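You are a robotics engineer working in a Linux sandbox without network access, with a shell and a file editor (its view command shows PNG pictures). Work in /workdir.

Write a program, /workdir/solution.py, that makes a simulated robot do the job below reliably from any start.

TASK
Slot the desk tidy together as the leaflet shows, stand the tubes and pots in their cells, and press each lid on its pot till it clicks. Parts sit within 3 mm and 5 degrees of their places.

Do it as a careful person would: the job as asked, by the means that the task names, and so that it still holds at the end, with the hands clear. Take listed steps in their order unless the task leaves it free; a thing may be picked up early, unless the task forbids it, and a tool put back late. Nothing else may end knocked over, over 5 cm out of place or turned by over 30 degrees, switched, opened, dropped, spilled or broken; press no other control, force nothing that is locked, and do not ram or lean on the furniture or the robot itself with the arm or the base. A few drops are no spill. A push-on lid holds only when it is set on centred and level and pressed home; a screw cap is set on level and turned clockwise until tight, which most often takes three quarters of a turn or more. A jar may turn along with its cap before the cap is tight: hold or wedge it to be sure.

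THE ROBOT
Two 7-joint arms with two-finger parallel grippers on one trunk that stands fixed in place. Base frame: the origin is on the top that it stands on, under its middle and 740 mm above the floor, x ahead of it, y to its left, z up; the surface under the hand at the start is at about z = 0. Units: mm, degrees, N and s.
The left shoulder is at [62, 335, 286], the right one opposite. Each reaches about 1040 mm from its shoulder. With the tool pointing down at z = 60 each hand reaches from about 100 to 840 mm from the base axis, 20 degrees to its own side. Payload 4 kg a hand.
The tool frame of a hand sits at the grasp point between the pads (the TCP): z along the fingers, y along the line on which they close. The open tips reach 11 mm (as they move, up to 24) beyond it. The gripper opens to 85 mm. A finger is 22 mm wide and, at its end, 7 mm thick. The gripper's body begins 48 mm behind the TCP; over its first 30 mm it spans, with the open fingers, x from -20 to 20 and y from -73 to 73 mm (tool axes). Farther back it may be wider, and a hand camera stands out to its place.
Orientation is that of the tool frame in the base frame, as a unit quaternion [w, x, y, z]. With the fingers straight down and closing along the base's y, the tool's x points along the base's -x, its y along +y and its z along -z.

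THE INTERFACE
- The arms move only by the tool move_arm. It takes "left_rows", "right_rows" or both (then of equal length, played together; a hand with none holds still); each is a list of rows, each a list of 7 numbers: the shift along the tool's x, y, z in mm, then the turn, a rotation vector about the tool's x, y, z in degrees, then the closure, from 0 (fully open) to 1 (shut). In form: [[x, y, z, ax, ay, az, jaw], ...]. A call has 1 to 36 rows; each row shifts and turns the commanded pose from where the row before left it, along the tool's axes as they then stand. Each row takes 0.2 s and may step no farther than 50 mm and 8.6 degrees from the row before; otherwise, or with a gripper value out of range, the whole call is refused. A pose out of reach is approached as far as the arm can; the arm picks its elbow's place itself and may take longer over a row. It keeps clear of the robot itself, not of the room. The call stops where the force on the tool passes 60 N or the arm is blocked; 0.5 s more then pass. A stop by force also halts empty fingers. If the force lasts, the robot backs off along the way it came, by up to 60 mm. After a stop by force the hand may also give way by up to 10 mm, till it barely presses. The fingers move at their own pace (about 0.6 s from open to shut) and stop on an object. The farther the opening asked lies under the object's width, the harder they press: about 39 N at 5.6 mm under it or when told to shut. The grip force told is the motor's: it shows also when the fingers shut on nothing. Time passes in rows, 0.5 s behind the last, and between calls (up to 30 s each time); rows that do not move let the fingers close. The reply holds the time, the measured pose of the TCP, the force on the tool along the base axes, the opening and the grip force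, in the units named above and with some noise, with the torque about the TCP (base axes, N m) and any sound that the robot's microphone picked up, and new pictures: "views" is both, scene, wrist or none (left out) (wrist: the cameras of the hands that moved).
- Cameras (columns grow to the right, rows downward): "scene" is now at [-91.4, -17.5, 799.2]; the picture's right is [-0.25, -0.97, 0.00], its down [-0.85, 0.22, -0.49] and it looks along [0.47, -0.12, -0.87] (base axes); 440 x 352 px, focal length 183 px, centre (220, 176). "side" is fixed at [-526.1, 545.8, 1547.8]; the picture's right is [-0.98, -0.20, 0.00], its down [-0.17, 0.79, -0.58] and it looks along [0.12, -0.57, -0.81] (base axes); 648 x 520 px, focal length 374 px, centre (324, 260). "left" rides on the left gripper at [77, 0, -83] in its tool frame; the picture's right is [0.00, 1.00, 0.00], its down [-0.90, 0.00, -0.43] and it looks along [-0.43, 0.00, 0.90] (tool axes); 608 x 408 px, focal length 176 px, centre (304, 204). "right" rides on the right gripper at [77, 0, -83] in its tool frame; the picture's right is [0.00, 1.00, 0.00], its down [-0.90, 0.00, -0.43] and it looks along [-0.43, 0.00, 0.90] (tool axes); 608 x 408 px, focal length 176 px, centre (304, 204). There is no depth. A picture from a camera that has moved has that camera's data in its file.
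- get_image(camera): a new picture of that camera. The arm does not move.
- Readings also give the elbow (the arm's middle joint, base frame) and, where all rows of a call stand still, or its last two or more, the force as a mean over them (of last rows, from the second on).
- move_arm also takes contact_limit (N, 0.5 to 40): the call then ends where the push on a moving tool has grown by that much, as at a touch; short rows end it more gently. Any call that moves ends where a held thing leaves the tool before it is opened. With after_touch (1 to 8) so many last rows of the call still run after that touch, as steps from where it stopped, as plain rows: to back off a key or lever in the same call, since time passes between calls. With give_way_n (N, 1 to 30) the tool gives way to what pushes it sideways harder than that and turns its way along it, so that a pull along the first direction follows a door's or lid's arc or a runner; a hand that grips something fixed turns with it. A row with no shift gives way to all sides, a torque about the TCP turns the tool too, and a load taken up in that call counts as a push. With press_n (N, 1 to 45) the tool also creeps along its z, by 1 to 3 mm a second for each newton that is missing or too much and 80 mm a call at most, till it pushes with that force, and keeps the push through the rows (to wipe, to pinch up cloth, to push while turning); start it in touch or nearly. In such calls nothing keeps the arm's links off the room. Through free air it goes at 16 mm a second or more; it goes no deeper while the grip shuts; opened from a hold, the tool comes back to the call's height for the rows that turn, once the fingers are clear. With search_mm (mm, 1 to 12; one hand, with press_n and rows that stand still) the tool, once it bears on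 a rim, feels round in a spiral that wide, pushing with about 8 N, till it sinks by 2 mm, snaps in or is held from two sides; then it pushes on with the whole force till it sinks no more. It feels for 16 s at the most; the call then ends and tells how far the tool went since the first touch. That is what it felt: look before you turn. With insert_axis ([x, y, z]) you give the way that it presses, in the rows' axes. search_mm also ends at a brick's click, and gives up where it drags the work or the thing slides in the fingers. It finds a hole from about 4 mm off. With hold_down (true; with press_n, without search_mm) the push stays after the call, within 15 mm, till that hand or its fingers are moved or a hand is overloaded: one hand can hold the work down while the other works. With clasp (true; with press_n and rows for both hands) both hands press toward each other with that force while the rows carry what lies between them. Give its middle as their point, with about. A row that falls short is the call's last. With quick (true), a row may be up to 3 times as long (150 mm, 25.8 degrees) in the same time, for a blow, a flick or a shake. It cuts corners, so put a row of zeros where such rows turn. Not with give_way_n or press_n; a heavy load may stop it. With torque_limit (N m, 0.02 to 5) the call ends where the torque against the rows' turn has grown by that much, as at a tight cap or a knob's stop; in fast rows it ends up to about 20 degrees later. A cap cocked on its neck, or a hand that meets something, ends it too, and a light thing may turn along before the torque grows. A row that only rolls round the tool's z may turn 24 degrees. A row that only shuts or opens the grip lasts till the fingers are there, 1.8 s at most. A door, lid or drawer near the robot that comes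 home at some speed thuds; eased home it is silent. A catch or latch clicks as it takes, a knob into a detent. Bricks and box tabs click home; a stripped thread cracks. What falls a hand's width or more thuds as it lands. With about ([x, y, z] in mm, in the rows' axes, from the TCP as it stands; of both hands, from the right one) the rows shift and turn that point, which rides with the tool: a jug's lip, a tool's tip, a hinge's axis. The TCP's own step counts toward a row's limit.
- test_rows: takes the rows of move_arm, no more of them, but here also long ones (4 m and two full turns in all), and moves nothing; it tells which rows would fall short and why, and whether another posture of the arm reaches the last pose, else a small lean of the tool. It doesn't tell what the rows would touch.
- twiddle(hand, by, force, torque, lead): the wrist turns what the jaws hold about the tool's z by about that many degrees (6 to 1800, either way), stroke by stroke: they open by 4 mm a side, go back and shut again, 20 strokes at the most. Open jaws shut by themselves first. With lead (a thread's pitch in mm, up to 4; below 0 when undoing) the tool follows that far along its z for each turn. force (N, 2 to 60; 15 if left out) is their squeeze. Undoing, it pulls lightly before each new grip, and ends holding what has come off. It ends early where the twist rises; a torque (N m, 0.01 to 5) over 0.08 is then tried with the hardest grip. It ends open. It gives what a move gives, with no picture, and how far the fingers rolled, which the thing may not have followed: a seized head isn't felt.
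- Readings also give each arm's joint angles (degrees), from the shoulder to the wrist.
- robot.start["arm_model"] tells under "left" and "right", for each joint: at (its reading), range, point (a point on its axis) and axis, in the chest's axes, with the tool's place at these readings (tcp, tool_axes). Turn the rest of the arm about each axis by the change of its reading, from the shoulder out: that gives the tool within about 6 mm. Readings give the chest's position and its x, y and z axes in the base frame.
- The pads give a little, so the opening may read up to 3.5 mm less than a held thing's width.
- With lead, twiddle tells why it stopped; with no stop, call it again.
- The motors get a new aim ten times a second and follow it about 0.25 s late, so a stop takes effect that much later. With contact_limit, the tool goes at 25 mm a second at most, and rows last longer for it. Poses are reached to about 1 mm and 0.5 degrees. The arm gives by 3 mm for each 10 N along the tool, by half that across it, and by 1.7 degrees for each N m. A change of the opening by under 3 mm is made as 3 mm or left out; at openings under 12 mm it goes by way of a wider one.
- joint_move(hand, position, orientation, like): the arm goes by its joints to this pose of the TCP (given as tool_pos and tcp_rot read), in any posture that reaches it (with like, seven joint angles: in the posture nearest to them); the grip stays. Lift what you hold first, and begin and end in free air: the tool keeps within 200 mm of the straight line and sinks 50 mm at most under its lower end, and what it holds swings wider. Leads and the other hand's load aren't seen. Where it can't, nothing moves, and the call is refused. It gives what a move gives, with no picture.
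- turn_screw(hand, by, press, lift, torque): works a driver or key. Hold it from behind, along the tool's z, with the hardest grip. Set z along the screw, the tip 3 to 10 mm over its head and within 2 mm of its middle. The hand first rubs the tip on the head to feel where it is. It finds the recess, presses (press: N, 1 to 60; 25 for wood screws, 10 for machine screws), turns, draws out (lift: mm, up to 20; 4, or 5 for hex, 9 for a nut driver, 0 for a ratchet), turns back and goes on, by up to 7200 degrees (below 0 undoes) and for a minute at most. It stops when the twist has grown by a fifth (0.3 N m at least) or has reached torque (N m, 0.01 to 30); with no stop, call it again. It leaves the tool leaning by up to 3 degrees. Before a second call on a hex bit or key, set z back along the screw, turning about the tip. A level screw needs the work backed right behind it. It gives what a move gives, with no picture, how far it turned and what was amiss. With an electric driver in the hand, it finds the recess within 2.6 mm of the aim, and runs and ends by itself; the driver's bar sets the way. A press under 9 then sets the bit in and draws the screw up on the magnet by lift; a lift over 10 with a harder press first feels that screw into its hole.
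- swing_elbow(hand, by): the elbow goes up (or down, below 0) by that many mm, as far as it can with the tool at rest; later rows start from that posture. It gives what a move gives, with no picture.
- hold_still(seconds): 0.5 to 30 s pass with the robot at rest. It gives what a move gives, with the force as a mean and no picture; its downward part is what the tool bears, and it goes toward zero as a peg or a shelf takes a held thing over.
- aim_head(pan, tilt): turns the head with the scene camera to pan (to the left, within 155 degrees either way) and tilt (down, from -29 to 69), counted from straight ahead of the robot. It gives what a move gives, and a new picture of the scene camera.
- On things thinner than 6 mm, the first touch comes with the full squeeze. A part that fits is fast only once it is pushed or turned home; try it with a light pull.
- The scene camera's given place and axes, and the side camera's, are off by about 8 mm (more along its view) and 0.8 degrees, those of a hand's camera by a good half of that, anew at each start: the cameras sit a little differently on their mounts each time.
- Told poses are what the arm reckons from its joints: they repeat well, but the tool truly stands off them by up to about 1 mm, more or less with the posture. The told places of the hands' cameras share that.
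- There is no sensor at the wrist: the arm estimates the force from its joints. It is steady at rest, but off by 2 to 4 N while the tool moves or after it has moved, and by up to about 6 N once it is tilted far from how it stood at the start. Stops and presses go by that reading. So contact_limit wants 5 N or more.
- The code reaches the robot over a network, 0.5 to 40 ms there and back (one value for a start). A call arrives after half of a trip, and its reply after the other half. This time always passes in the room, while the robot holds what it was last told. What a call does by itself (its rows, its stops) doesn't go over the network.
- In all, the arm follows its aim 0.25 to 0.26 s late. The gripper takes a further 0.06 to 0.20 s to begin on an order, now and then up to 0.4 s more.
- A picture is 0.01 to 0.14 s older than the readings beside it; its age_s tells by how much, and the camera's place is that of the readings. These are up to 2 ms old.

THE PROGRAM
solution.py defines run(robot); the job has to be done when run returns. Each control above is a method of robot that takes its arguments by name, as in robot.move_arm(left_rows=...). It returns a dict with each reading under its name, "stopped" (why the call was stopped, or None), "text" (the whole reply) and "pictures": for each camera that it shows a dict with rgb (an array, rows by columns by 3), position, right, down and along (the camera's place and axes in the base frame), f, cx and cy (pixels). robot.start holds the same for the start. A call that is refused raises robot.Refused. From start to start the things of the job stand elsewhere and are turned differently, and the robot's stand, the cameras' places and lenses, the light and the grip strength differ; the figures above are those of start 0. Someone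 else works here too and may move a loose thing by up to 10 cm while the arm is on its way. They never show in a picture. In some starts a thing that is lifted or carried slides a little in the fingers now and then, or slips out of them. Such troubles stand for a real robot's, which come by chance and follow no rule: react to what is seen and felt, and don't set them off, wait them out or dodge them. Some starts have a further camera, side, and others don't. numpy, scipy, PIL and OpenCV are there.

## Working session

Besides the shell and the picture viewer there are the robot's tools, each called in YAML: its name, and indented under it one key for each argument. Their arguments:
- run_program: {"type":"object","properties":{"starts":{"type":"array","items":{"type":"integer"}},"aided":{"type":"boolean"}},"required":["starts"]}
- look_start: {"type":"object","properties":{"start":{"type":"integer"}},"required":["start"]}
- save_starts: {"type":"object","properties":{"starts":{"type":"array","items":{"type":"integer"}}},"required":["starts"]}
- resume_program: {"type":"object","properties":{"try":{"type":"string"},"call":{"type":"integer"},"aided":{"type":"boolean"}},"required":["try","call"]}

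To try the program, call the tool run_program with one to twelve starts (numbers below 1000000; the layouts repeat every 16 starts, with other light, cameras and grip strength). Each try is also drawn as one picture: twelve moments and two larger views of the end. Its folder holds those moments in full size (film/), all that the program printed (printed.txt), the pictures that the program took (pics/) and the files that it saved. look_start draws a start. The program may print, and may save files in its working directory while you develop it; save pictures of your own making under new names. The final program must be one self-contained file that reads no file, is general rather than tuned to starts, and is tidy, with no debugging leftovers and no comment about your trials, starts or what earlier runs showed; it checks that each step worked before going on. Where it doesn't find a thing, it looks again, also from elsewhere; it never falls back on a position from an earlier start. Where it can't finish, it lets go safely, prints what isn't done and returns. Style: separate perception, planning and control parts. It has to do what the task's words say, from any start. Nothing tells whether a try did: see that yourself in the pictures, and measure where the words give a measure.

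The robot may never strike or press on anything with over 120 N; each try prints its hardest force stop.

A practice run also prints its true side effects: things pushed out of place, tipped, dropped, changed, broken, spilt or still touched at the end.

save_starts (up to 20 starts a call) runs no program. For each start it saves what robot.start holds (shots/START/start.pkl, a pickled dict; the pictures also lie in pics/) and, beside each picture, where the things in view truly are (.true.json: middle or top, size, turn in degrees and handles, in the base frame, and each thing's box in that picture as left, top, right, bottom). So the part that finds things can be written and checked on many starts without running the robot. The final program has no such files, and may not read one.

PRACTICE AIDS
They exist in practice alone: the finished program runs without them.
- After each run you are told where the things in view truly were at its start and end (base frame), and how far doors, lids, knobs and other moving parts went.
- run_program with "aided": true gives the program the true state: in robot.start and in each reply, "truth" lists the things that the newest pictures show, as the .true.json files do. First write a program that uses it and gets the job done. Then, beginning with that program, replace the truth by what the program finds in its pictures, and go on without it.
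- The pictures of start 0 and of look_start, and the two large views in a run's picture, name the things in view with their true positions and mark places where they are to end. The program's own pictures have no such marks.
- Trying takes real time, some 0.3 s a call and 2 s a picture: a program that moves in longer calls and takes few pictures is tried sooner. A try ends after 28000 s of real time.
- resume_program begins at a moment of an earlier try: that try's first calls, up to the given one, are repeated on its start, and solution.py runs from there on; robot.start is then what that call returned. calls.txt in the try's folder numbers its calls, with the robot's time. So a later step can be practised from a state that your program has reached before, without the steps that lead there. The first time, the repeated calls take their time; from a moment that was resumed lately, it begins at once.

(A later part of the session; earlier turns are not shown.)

View /workdir/runs/002_start1/pics/000_right.png

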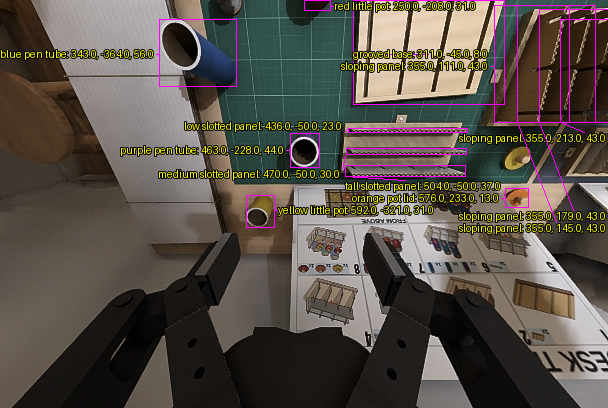

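```bash
mkdir -p /workdir/dev && cd /workdir && cat > dev/xlib.py <<'E'
import numpy as np, pickle, json, math
from scipy.spatial.transform import Rotation as Rot
def q2R(q): return Rot.from_quat([q[1],q[2],q[3],q[0]]).as_matrix()
def R2q(R):
    x,y,z,w=Rot.from_matrix(R).as_quat(); return [w,x,y,z]
DOWN=np.diag([-1.,1,-1])
def Rz(a): return Rot.from_euler('z',a,degrees=True).as_matrix()
def Ry(a): return Rot.from_euler('y',a,degrees=True).as_matrix()
def Rx(a): return Rot.from_euler('x',a,degrees=True).as_matrix()
CAM=np.array([77.,0,-83])
class X:
    def __init__(s,robot):
        s.r=robot; s.last=robot.start; s.jaw={'left':0.,'right':0.}; s.log=[]
    def pose(s,h): return np.array(s.last[h+'_tool_pos'],float),q2R(s.last[h+'_tcp_rot'])
    def rows(s,h,p,R,jaw=None,step=40,astep=8):
        p0,R0=s.pose(h); p=np.array(p,float)
        if jaw is not None: s.jaw[h]=jaw
        rv=Rot.from_matrix(R0.T@R).as_rotvec(degrees=True)
        n=max(1,int(math.ceil(max(np.linalg.norm(p-p0)/step,np.linalg.norm(rv)/astep))))
        rows=[];Rc=R0
        for i in range(n):
            rows.append([float(v) for v in list(Rc.T@(p-p0)/n)+list(rv/n)+[s.jaw[h]]])
            Rc=Rc@Rot.from_rotvec(rv/n,degrees=True).as_matrix()
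        return rows
    def go(s,h,p,R,jaw=None,step=40,astep=8,**kw):
        rows=s.rows(h,p,R,jaw,step,astep)
        for i in range(0,len(rows),36):
            s.last=s.r.move_arm(**{h+'_rows':rows[i:i+36]},**kw)
            if s.last['stopped']: print('STOP',s.last['stopped']); break
        q,Q=s.pose(h)
        print(h,'->',np.round(p,1),'err',np.round(q-p,1),round(np.degrees(Rot.from_matrix(Q.T@R).magnitude()),2),s.last[h+'_joint angles'],'F',s.last[h+'_contact_force'],'open',s.last[h+'_opening'])
        return s.last
    def snap(s,h,tag=''):
        r=s.r.get_image(camera=h)
        s.log.append((tag,h,r)); pickle.dump(s.log,open('log.pkl','wb')); return r
    def look(s,h,cam,yaw,tilt,tag=''):
        R=Rz(yaw)@Ry(-tilt)@DOWN
        s.go(h,np.array(cam)-R@CAM,R); return s.snap(h,tag)
E
cat > dev/e1.py <<'E'
def run(robot):
    x=X(robot)
    x.go('right',[400,-480,330],DOWN)
    x.go('left',[450,0,330],DOWN)
    for y in (30,-110,-250):
        x.look('left',[510,y,300],0,25,'leaf')
    for y in (-250,-110,30):
        x.look('left',[480,y,215],0,25,'leaf')
    print(x.last['text'])
    x.look('left',[300,-100,260],0,0,'rack')
    x.look('left',[280,-100,150],0,35,'rack')
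    x.look('left',[200,-117,260],0,-15,'base')
    x.look('left',[200,-117,170],0,-15,'base')
    x.look('left',[300,110,280],0,-15,'rack')
    x.look('left',[330,-60,200],90,25,'rack')
    x.look('left',[330,-50,135],90,45,'rack')
E
cat dev/xlib.py dev/e1.py > solution.py
```

```text
(no output)
```

run_program:
  starts: [0]
  aided: true

```text
start 0: the program ran to its end; ended at 27 s after 28 calls; force stops 0; side effects: none; picture: runs/003_start0/film.png
truly, at the start (base frame, mm): grooved base middle [230.0, -117.0, 8.0], turned -6.0 degrees; sloping panel middle [355.0, 163.0, 43.0], turned -90.0 degrees; sloping panel middle [355.0, 129.0, 43.0], turned -90.0 degrees; sloping panel middle [355.0, 95.0, 43.0], turned -90.0 degrees; sloping panel middle [355.0, 61.0, 43.0], turned -90.0 degrees; low slotted panel middle [436.0, -100.0, 23.0], turned -90.0 degrees; medium slotted panel middle [470.0, -100.0, 30.0], turned -90.0 degrees; tall slotted panel middle [504.0, -100.0, 37.0], turned -90.0 degrees; blue pen tube middle [424.0, -285.0, 56.0], turned 99.0 degrees; teal pen tube middle [391.0, -382.0, 50.0], turned 6.0 degrees; purple pen tube middle [110.0, -248.0, 44.0], turned -104.0 degrees; red little pot middle [177.0, -351.0, 31.0], turned -178.0 degrees; orange little pot middle [299.0, -243.0, 31.0], turned -86.0 degrees; yellow little pot middle [489.0, -409.0, 31.0], turned 30.0 degrees; red pot lid middle [193.0, 123.0, 13.0], turned -98.0 degrees; orange pot lid middle [482.0, 180.0, 13.0], turned 17.0 degrees
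truly, at the end (base frame, mm): grooved base middle [230.0, -117.0, 8.0], turned -6.0 degrees; sloping panel middle [355.0, 163.0, 43.0], turned -90.0 degrees; sloping panel middle [355.0, 129.0, 43.0], turned -90.0 degrees; sloping panel middle [355.0, 95.0, 43.0], turned -90.0 degrees; sloping panel middle [355.0, 61.0, 43.0], turned -90.0 degrees; low slotted panel middle [436.0, -100.0, 23.0], turned -90.0 degrees; medium slotted panel middle [470.0, -100.0, 30.0], turned -90.0 degrees; tall slotted panel middle [504.0, -100.0, 37.0], turned -90.0 degrees; blue pen tube middle [424.0, -285.0, 56.0], turned 99.0 degrees; teal pen tube middle [391.0, -382.0, 50.0], turned 6.0 degrees; purple pen tube middle [110.0, -248.0, 44.0], turned -104.0 degrees; red little pot middle [177.0, -351.0, 31.0], turned -178.0 degrees; orange little pot middle [299.0, -243.0, 31.0], turned -86.0 degrees; yellow little pot middle [489.0, -409.0, 31.0], turned 30.0 degrees; red pot lid middle [193.0, 123.0, 13.0], turned -98.0 degrees; orange pot lid middle [482.0, 180.0, 13.0], turned 17.0 degrees
3] F [0.8, -0.4, 0.3] open 85.2
left -> [614.9  30.  257.3] err [-0.3 -0.5 -0.1] 0.65 [28.0, 32.9, -11.8, 76.6, 25.9, 53.5, 130.7] F [0.8, -0.4, -1.9] open 85.2
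left -> [ 614.9 -110.   257.3] err [ 0.5 -1.  -0.2] 0.21 [42.5, 45.9, -8.7, 52.2, 26.9, 66.6, 125.0] F [1.4, -0.6, -1.3] open 85.2
left -> [ 614.9 -250.   257.3] err [-0.7 31.3 -0.9] 0.48 [52.2, 69.2, -6.8, 2.3, 26.6, 92.0, 131.3] F [0.4, -0.6, -0.6] open 85.2
left -> [ 584.9 -250.   172.3] err [0.  0.2 0.7] 0.45 [54.8, 67.6, -5.8, 21.2, 26.7, 78.2, 120.7] F [1.2, -0.4, -1.3] open 85.2
left -> [ 584.9 -110.   172.3] err [ 0.7 -0.4 -2. ] 0.24 [44.8, 46.3, -6.3, 67.7, 29.4, 52.3, 116.1] F [1.4, 1.7, -0.3] open 85.2
left -> [584.9  30.  172.3] err [0.3 0.6 1.2] 0.18 [32.2, 34.6, -7.5, 90.4, 31.4, 39.0, 120.5] F [1.1, -0.1, -0.5] open 85.2
time: 11.8
left_tool_pos: [585.2, 30.6, 173.5]
left_tcp_rot: [0.217, 0.001, 0.976, -0.001]
left_contact_force: [1.1, -0.1, -0.5]
left_wrist_torque: [0.19, 0.13, 0.06]
left_opening: 85.2
left_grasp_force: 0.0
left_joint angles: [32.2, 34.6, -7.5, 90.4, 31.4, 39.0, 120.5]
left_elbow: [264.9, 206.9, 633.0]
right_tool_pos: [399.9, -479.8, 329.6]
right_tcp_rot: [0.0, 0.0, 1.0, 0.0]
right_contact_force: [0.6, 0.3, -0.2]
right_wrist_torque: [-0.18, 0.07, 0.15]
right_opening: 85.2
right_grasp_force: 0.1
right_joint angles: [22.0, 11.5, 56.6, 94.2, -9.7, 79.6, -144.2]
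right_elbow: [146.0, -304.1, 696.9]
left joints allow a turn about the tool's z of: [70.0, -360.0]
chest position: [-0.1, -0.0, 285.8]
chest axes: [[1.0, 0.0001, 0.0], [-0.0001, 1.0, 0.0], [0.0, 0.0, 1.0]]
head pan, tilt: [-14.3, 60.8]
left -> [ 377. -100.  177.] err [ 0.1 -0.8 -0.8] 0.16 [42.5, 38.6, -19.5, 78.3, 13.2, 65.4, 116.4] F [1.2, 2.1, -1.1] open 85.2
left -> [ 390.7 -100.   126.2] err [0.3 0.2 1.1] 0.25 [79.0, 37.3, 13.3, 103.1, 44.8, 35.6, 74.8] F [0.3, -1.5, 1.5] open 85.2
left -> [ 252.9 -117.   159.9] err [ 0.2 -0.5 -0.6] 0.78 [47.1, 38.8, -19.9, 83.7, -0.6, 65.6, 116.5] F [2.8, 1.1, -1.1] open 85.2
left -> [ 252.9 -117.    69.9] err [-0.2  0.8 -0.7] 0.83 [46.3, 47.1, -20.2, 88.1, 1.0, 54.4, 118.3] F [1.6, -0.3, 0.3] open 85.2
left -> [352.9 110.  179.9] err [-2.7 -0.4  1.5] 0.39 [17.0, 26.5, -19.5, 101.0, 0.2, 65.9, 144.2] F [0.9, -0.3, 0.0] open 85.2
left -> [330.   44.9 157.3] err [ 0.1  0.4 -0.4] 0.18 [61.7, 35.7, 7.7, 91.6, 10.0, 73.9, 30.7] F [1.5, 1.4, 1.1] open 85.2
left -> [330.   63.1 130.8] err [ 1.  -1.   0.5] 0.37 [66.4, 49.9, 10.1, 81.8, 15.0, 88.2, 26.7] F [1.7, 0.7, 2.3] open 85.2
```

```bash
cd /workdir; ls -R runs/003_start0 | head -80; cat runs/003_start0/calls.txt | cut -c1-200 | head; cat > dev/mont.py <<'E'
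import sys,cv2,numpy as np
# usage: mont.py out cols scale flip files...
out,cols,sc,flip=sys.argv[1],int(sys.argv[2]),float(sys.argv[3]),int(sys.argv[4])
ims=[]
for f in sys.argv[5:]:
    crop=None
    if ':' in f: f,c=f.split(':'); crop=[int(v) for v in c.split(',')]
    im=cv2.imread(f)
    if crop: im=im[crop[1]:crop[3],crop[0]:crop[2]]
    if flip: im=im[::-1,::-1]
    im=cv2.resize(im,None,fx=sc,fy=sc,interpolation=cv2.INTER_CUBIC if sc>1 else cv2.INTER_AREA)
    cv2.putText(im,f.split('/')[-1][:-4],(3,14),0,0.5,(0,255,255),1)
    ims.append(im)
H=max(i.shape[0] for i in ims);W=max(i.shape[1] for i in ims)
ims=[np.pad(i,((0,H-i.shape[0]),(0,W-i.shape[1]),(0,0))) for i in ims]
while len(ims)%cols: ims.append(np.zeros_like(ims[0]))
cv2.imwrite(out,np.vstack([np.hstack(ims[i:i+cols]) for i in range(0,len(ims),cols)]))
E
```

```text
runs/003_start0:
calls.txt
film
film.png
log.pkl
pics
printed.txt
solution.py

runs/003_start0/film:
00_0s.png
01_0s.png
02_7s.png
03_7s.png
04_12s.png
05_12s.png
06_18s.png
07_18s.png
08_26s.png
09_26s.png
10_27s.png
11_27s.png

runs/003_start0/pics:
000_left.json
000_left.png
000_right.json
000_right.png
000_scene.json
000_scene.png
000_side.json
000_side.png
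004_left.json
004_left.png
006_left.json
006_left.png
009_left.json
009_left.png
011_left.json
011_left.png
013_left.json
013_left.png
016_left.json
016_left.png
018_left.json
018_left.png
020_left.json
020_left.png
023_left.json
023_left.png
025_left.json
025_left.png
027_left.json
027_left.png
030_left.json
030_left.png
032_left.json
032_left.png
1 0.9 s move_arm
2 2.0 s move_arm
3 3.5 s move_arm
4 3.5 s get_image
5 4.9 s move_arm
6 4.9 s get_image
7 6.8 s move_arm
8 6.8 s get_image
9 8.2 s move_arm
10 8.2 s get_image
```

```bash
cd /workdir; P=runs/003_start0/pics; python3 dev/mont.py pics/m.png 2 1.6 1 $P/004_left.png $P/006_left.png $P/009_left.png $P/011_left.png $P/013_left.png $P/016_left.png
```

```text
(no output)
```

View /workdir/pics/m.png

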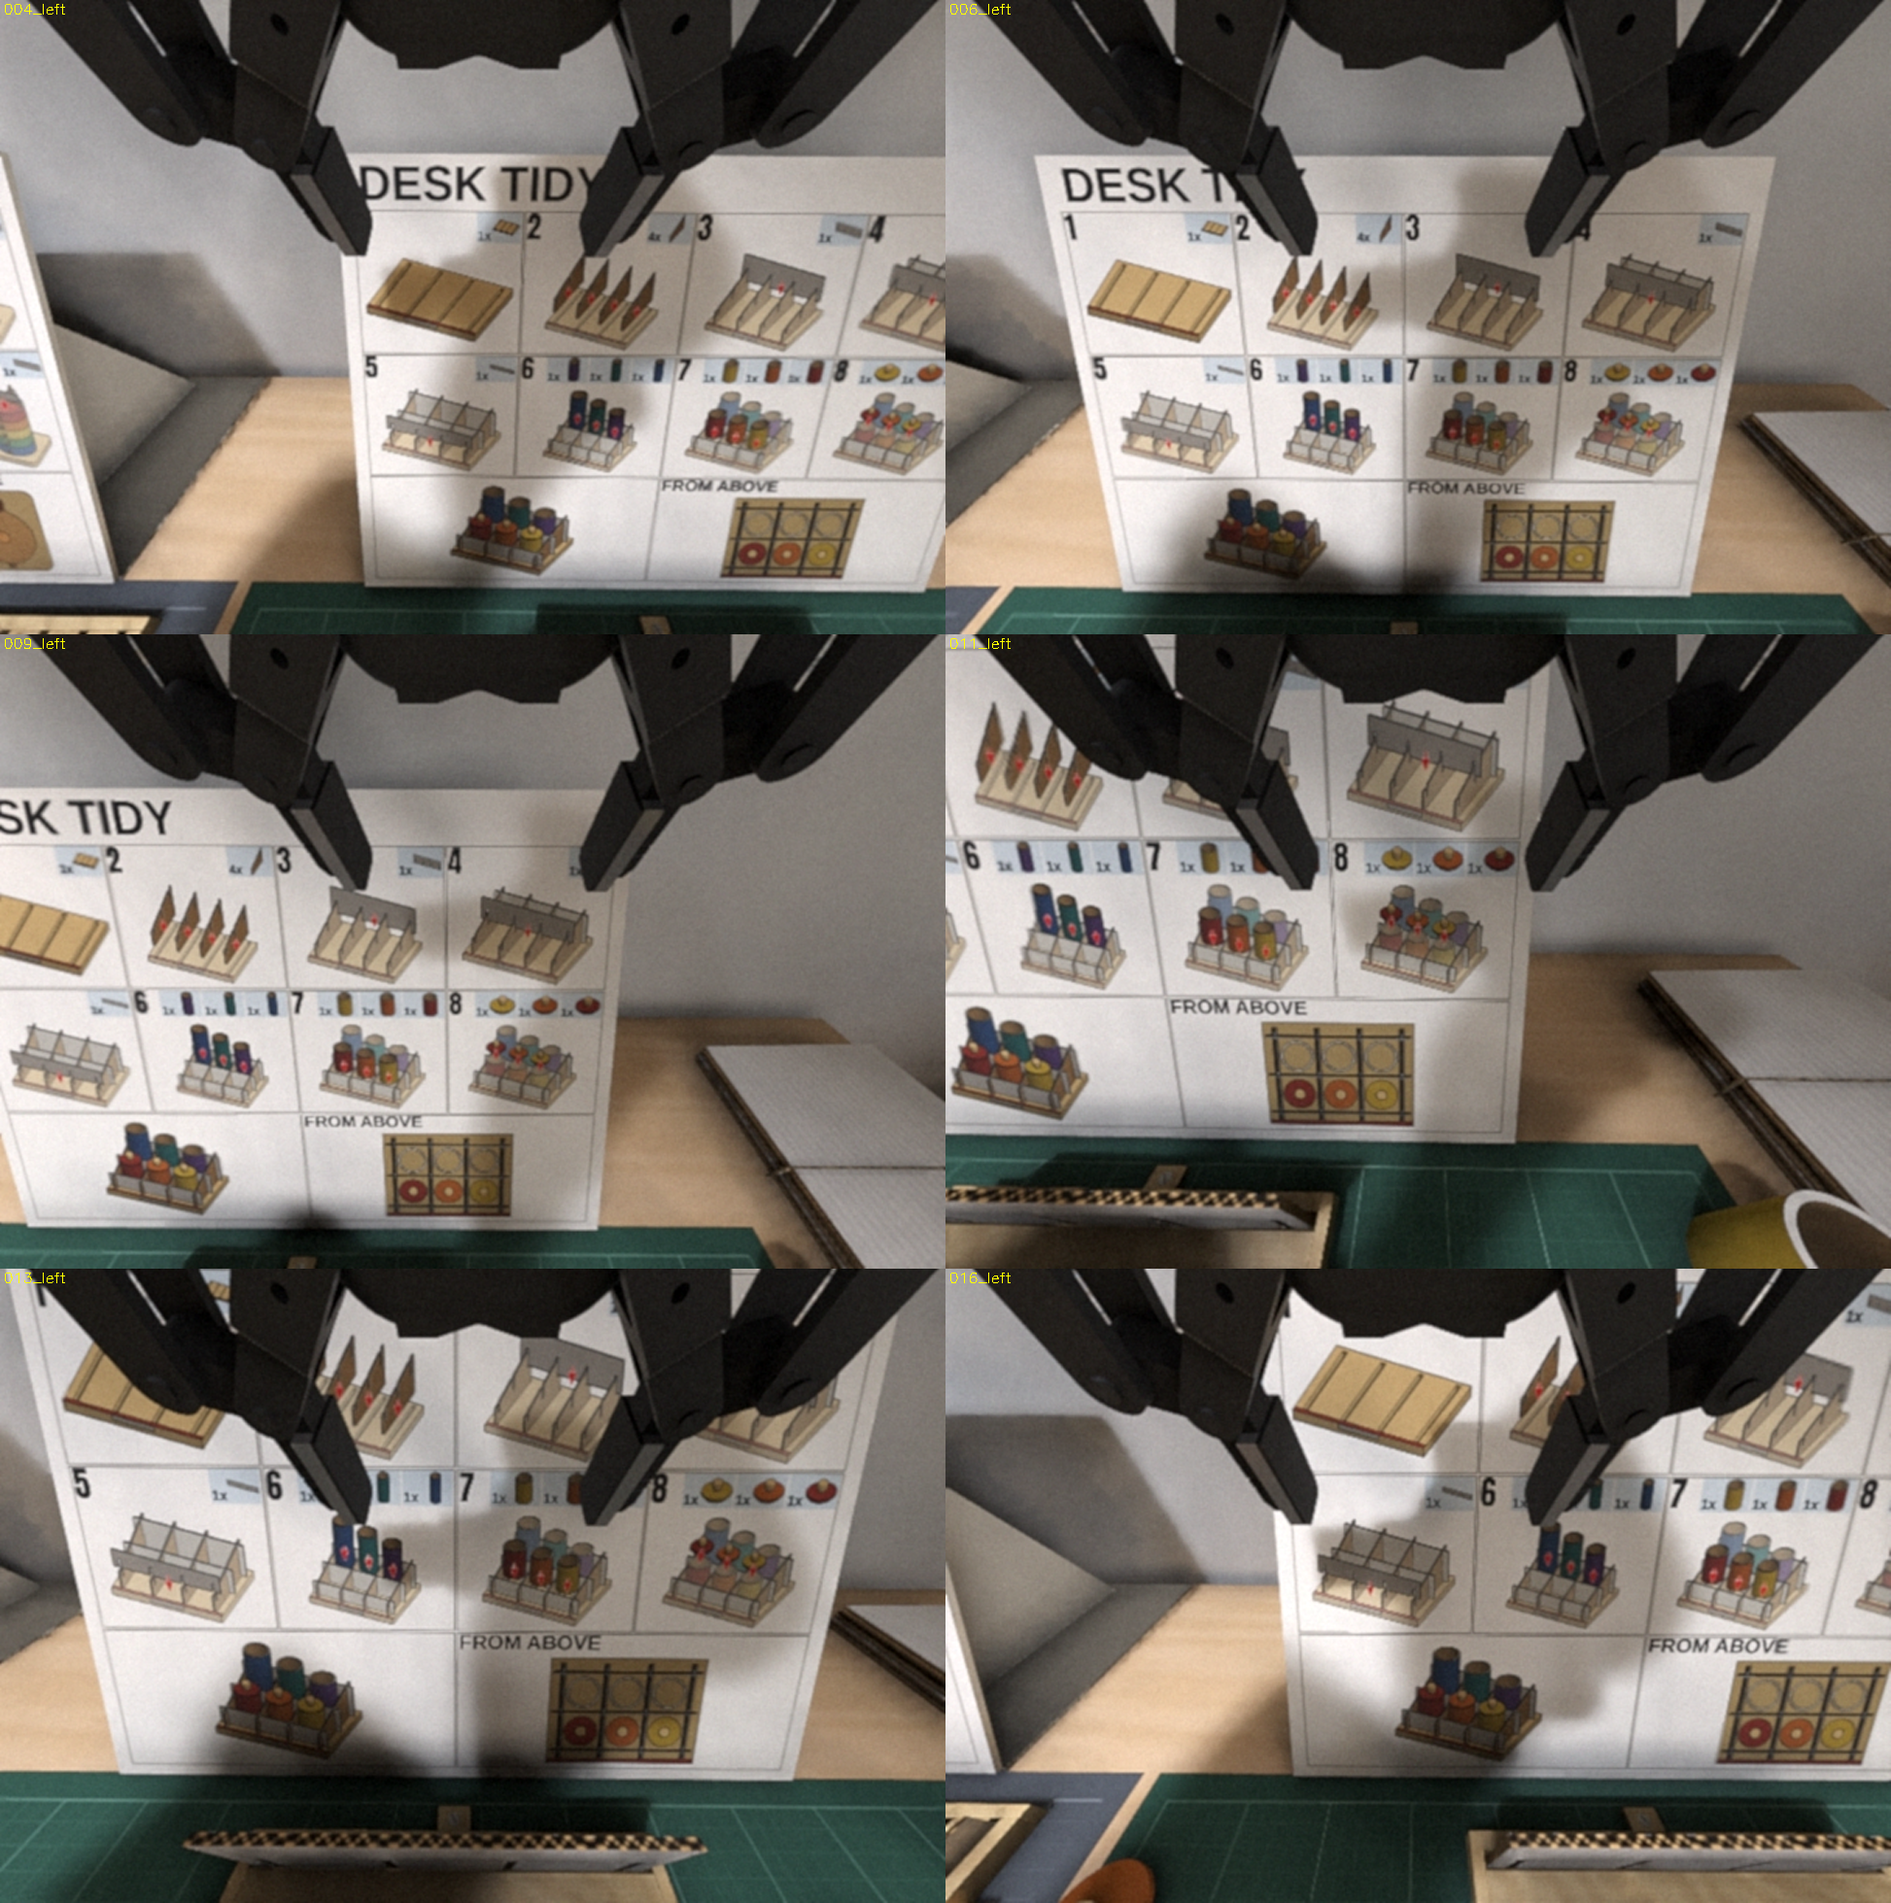

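```bash
cd /workdir; P=runs/003_start0/pics; python3 dev/mont.py pics/m.png 2 1.6 1 $P/020_left.png $P/023_left.png $P/025_left.png $P/027_left.png $P/030_left.png $P/032_left.png
```

```text
(no output)
```

View /workdir/pics/m.png

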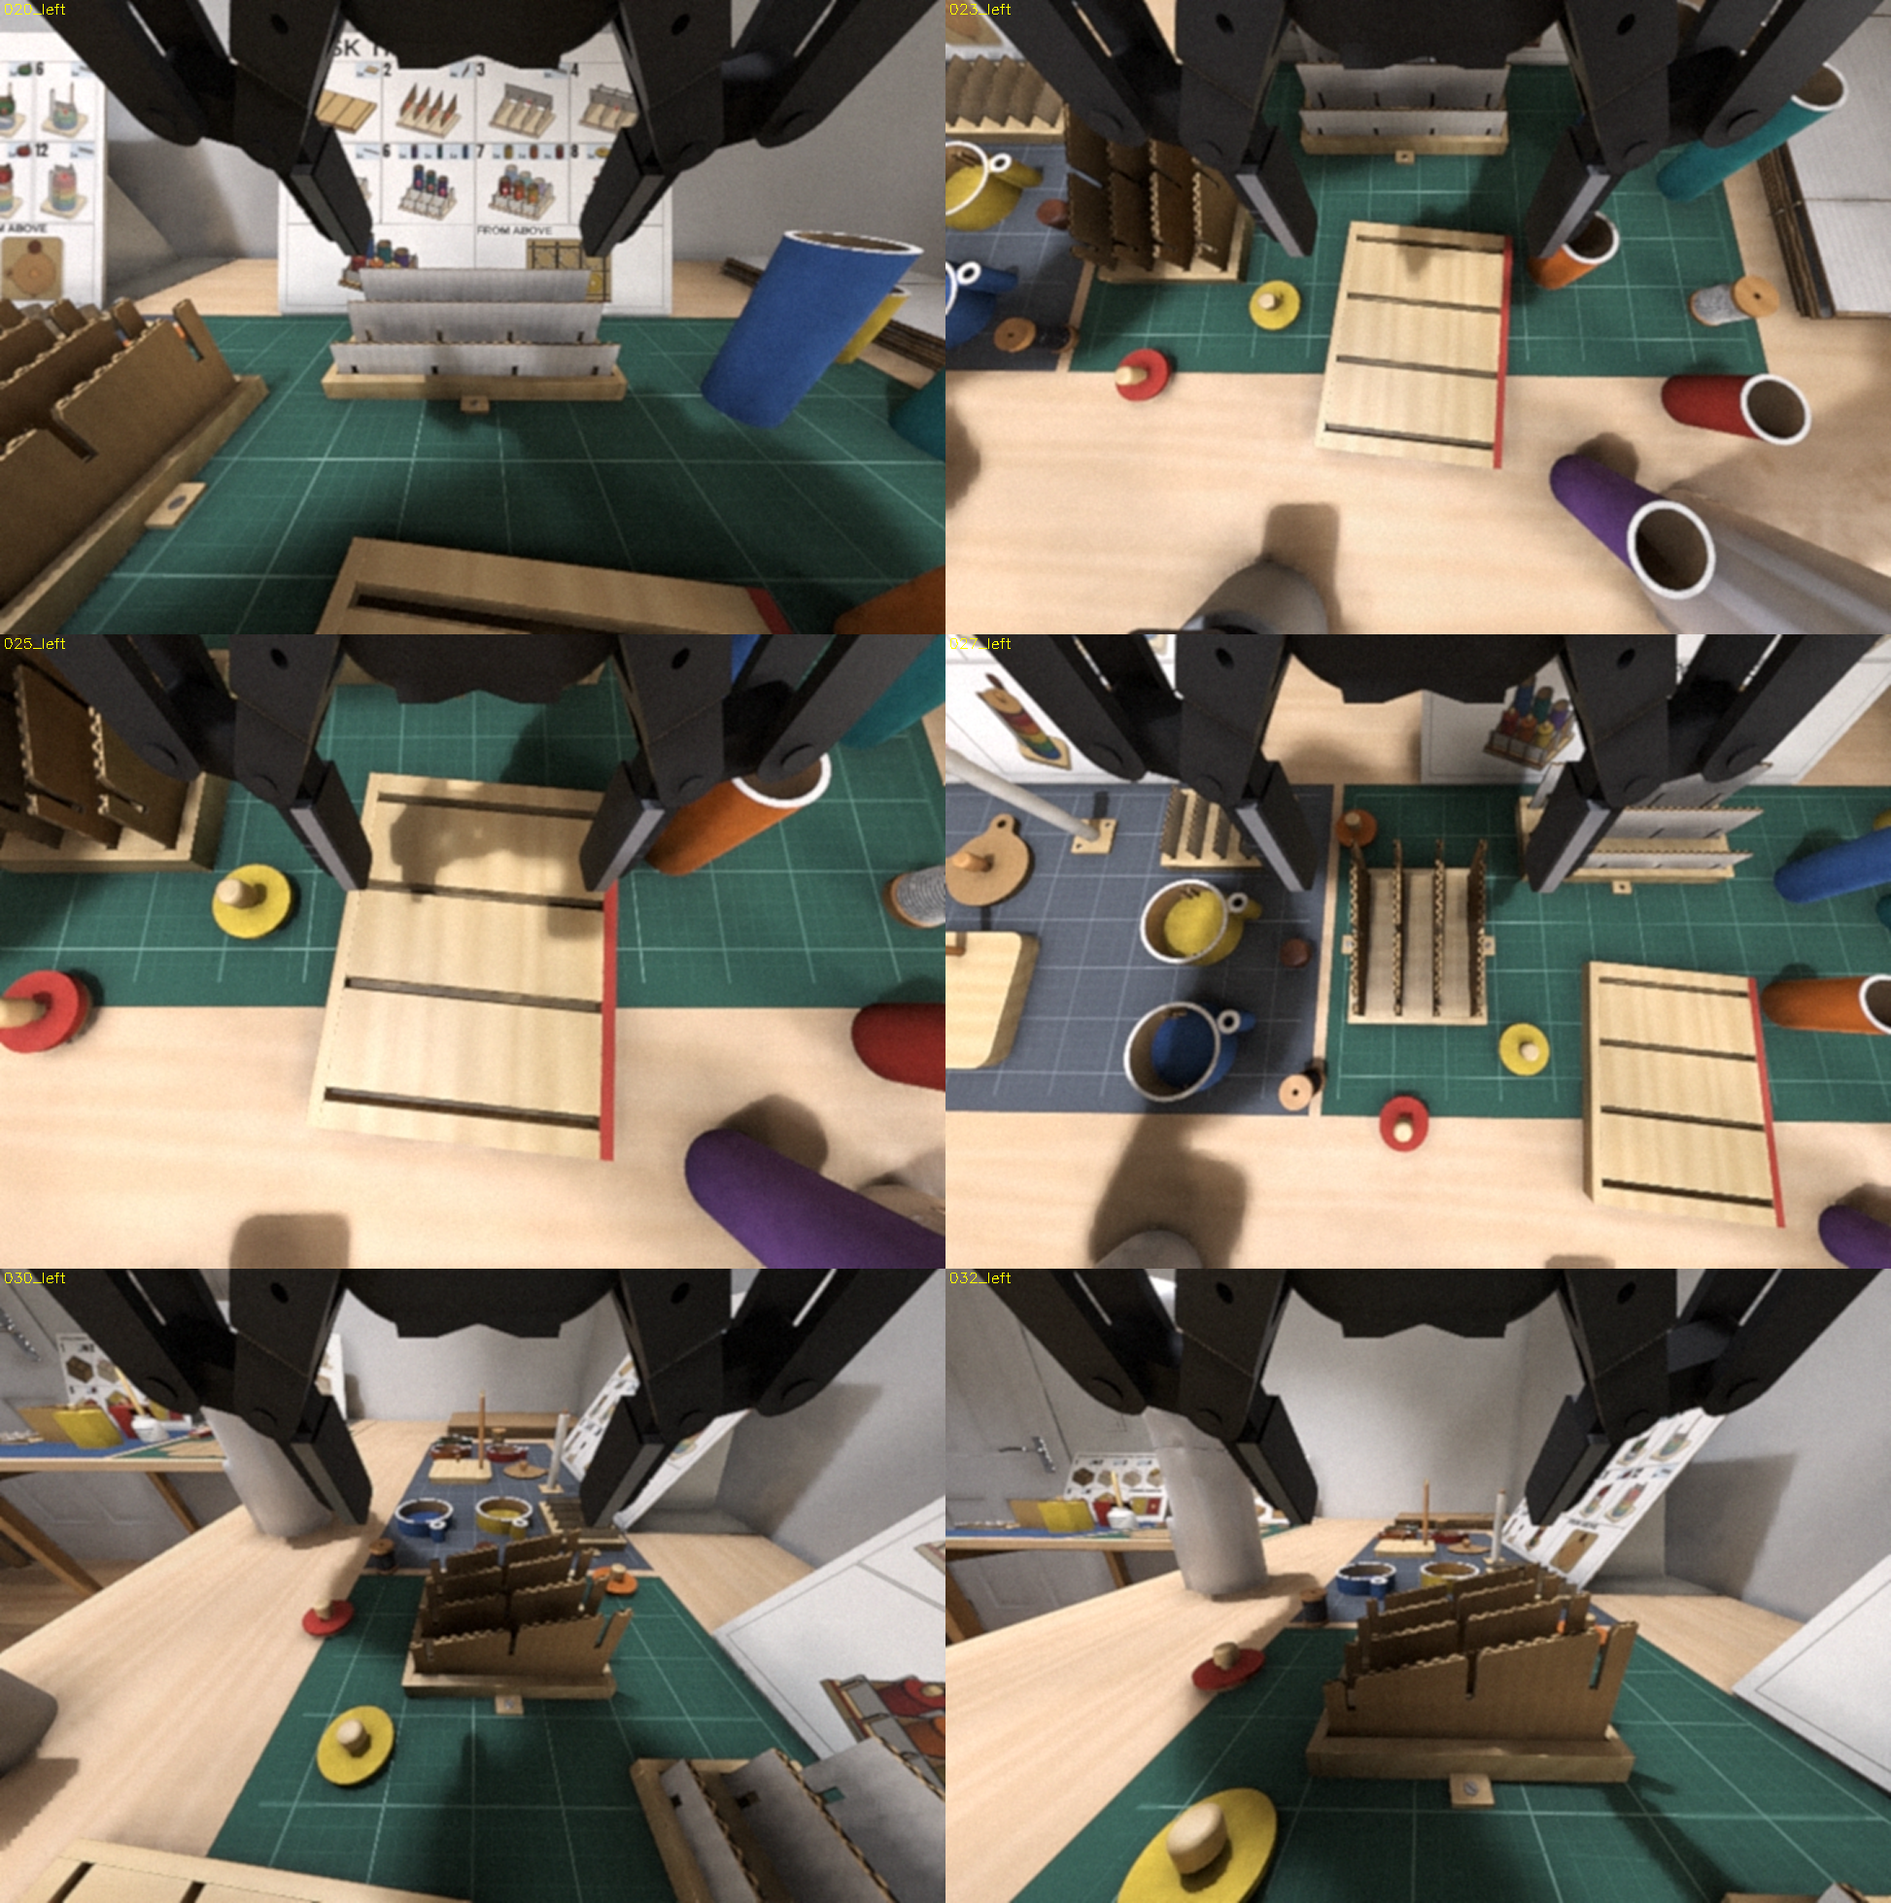

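```bash
cd /workdir; cat > dev/vt.py <<'E'
import numpy as np,cv2,json,pickle
def load(f):
    p=json.load(open(f[:-4]+'.json')); p={k:(np.array(v) if isinstance(v,list) else v) for k,v in p.items()}
    p['rgb']=cv2.imread(f)[...,::-1].copy(); return p
def proj(p,P):
    d=np.asarray(P,float)-p['position']; z=d@p['along']
    return np.stack([p['cx']+p['f']*(d@p['right'])/z,p['cy']+p['f']*(d@p['down'])/z],-1)
def rect(p,o,u,v,ur,vr,res=5,grid=10,gain=1,off=0.5):
    a=np.arange(ur[0],ur[1],1/res);b=np.arange(vr[1],vr[0],-1/res)
    P=np.array(o,float)+a[None,:,None]*np.array(u,float)+b[:,None,None]*np.array(v,float)
    q=(proj(p,P)-off).astype(np.float32)
    im=cv2.remap(p['rgb'],q[...,0],q[...,1],cv2.INTER_CUBIC)
    if gain!=1: im=(255*(im/255.)**(1/gain)).astype(np.uint8)
    if grid:
        for g in range(int(np.ceil(ur[0]/grid))*grid,int(ur[1]),grid):
            c=int((g-ur[0])*res); cv2.line(im,(c,0),(c,8),(0,255,255),1); cv2.putText(im,str(g),(c-10,20),0,0.35,(0,255,255),1)
            for h in range(int(np.ceil(vr[0]/grid))*grid,int(vr[1]),grid):
                r=int((vr[1]-h)*res); cv2.circle(im,(c,r),1,(0,255,255),-1)
        for h in range(int(np.ceil(vr[0]/grid))*grid,int(vr[1]),grid):
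            r=int((vr[1]-h)*res); cv2.putText(im,str(h),(2,r+4),0,0.35,(0,255,255),1)
    return im
def save(f,ims,cols=1):
    if not isinstance(ims,list): ims=[ims]
    ims=[i if i.ndim==3 else np.dstack([i]*3) for i in ims]
    H=max(i.shape[0] for i in ims);W=max(i.shape[1] for i in ims)
    ims=[np.pad(i,((0,H-i.shape[0]),(0,W-i.shape[1]),(0,0))) for i in ims]
    while len(ims)%cols: ims.append(np.zeros_like(ims[0]))
    cv2.imwrite(f,np.vstack([np.hstack(ims[i:i+cols]) for i in range(0,len(ims),cols)])[...,::-1])
E
cat > dev/t.py <<'E'
from vt import *
P='runs/003_start0/pics/'
a=np.radians(-6);u=[np.cos(a),np.sin(a),0];v=[-np.sin(a),np.cos(a),0]
ims=[rect(load(P+'025_left.png'),[230,-117,15],u,v,(-110,110),(-85,85),4),
rect(load(P+'032_left.png'),[355,59,0],[1,0,0],[0,0,1],(-85,85),(-5,95),5,gain=1.6),
rect(load(P+'020_left.png'),[434,-100,0],[0,-1,0],[0,0,1],(-110,110),(-5,95),4),
rect(load(P+'020_left.png'),[468,-100,0],[0,-1,0],[0,0,1],(-110,110),(-5,95),4)]
save('pics/m.png',ims,2)
E
PYTHONPATH=dev python3 dev/t.py
```

```text
Traceback (most recent call last):
  File "/workdir/dev/t.py", line 1, in <module>
    from vt import *
  File "/workdir/dev/vt.py", line 1, in <module>
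    import numpy as np,cv2,json,pickle
ModuleNotFoundError: No module named 'cv2'
```

View /workdir/pics/m.png

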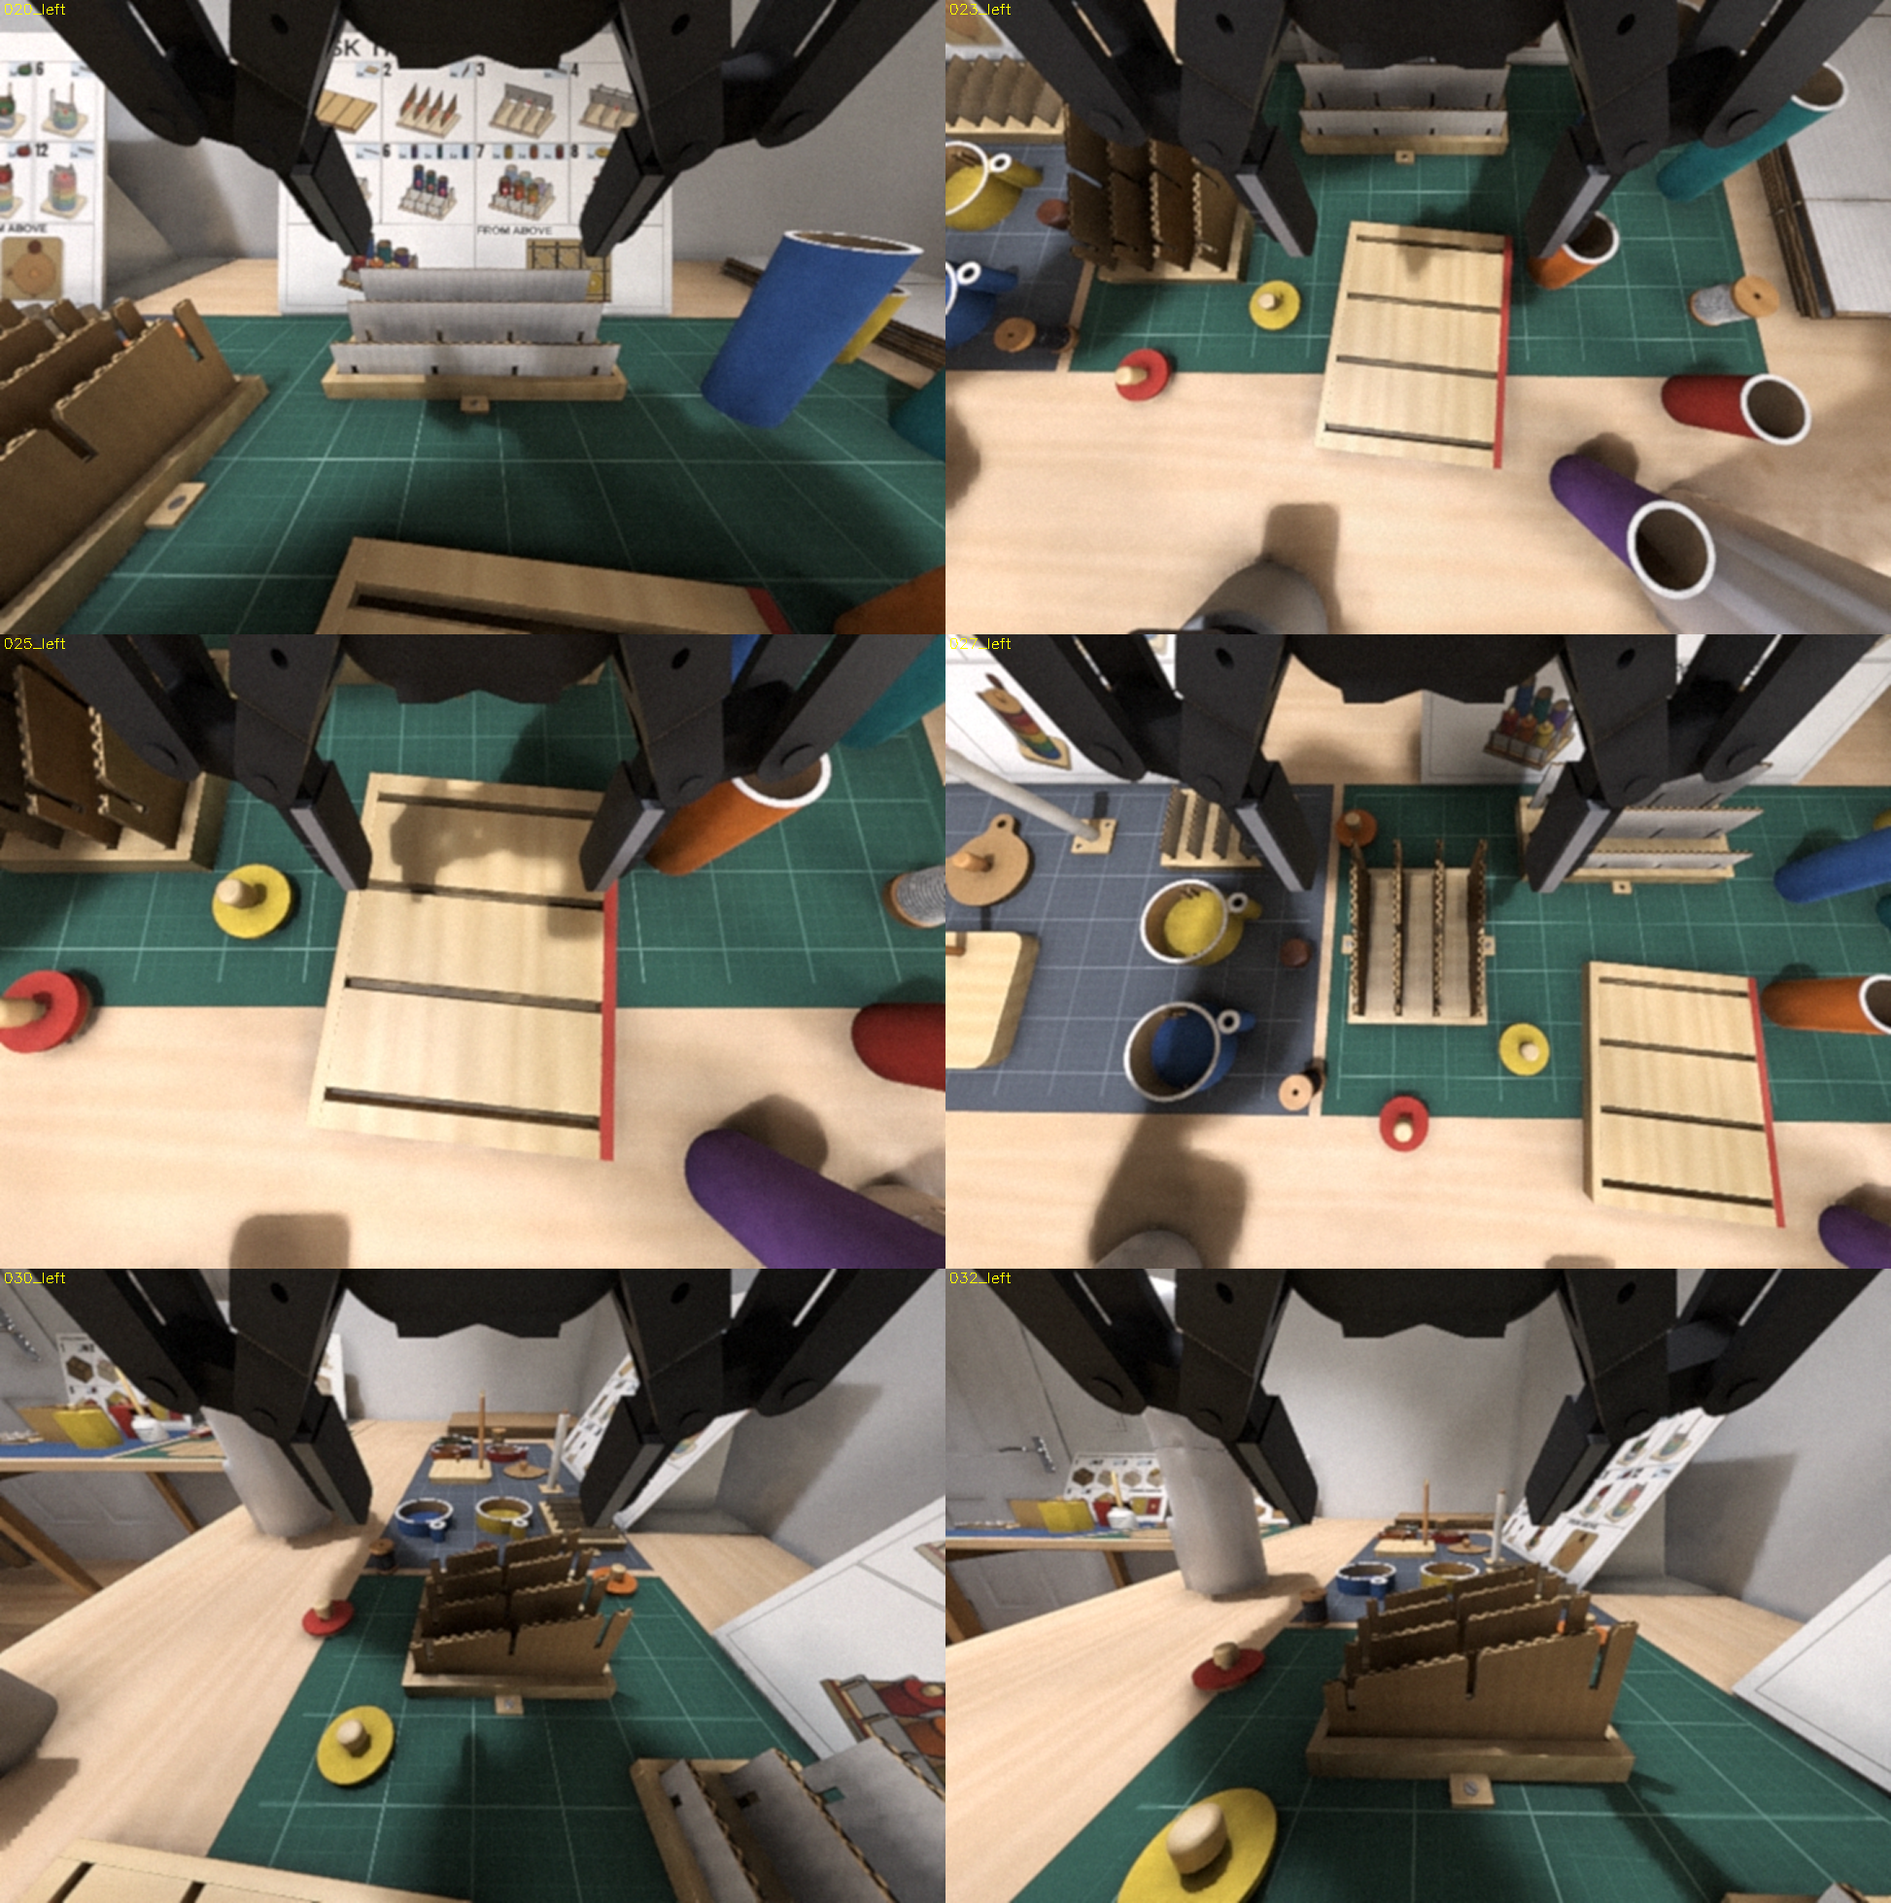

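```bash
cd /workdir; python3 dev/t.py && echo ok
```

```text
ok
```

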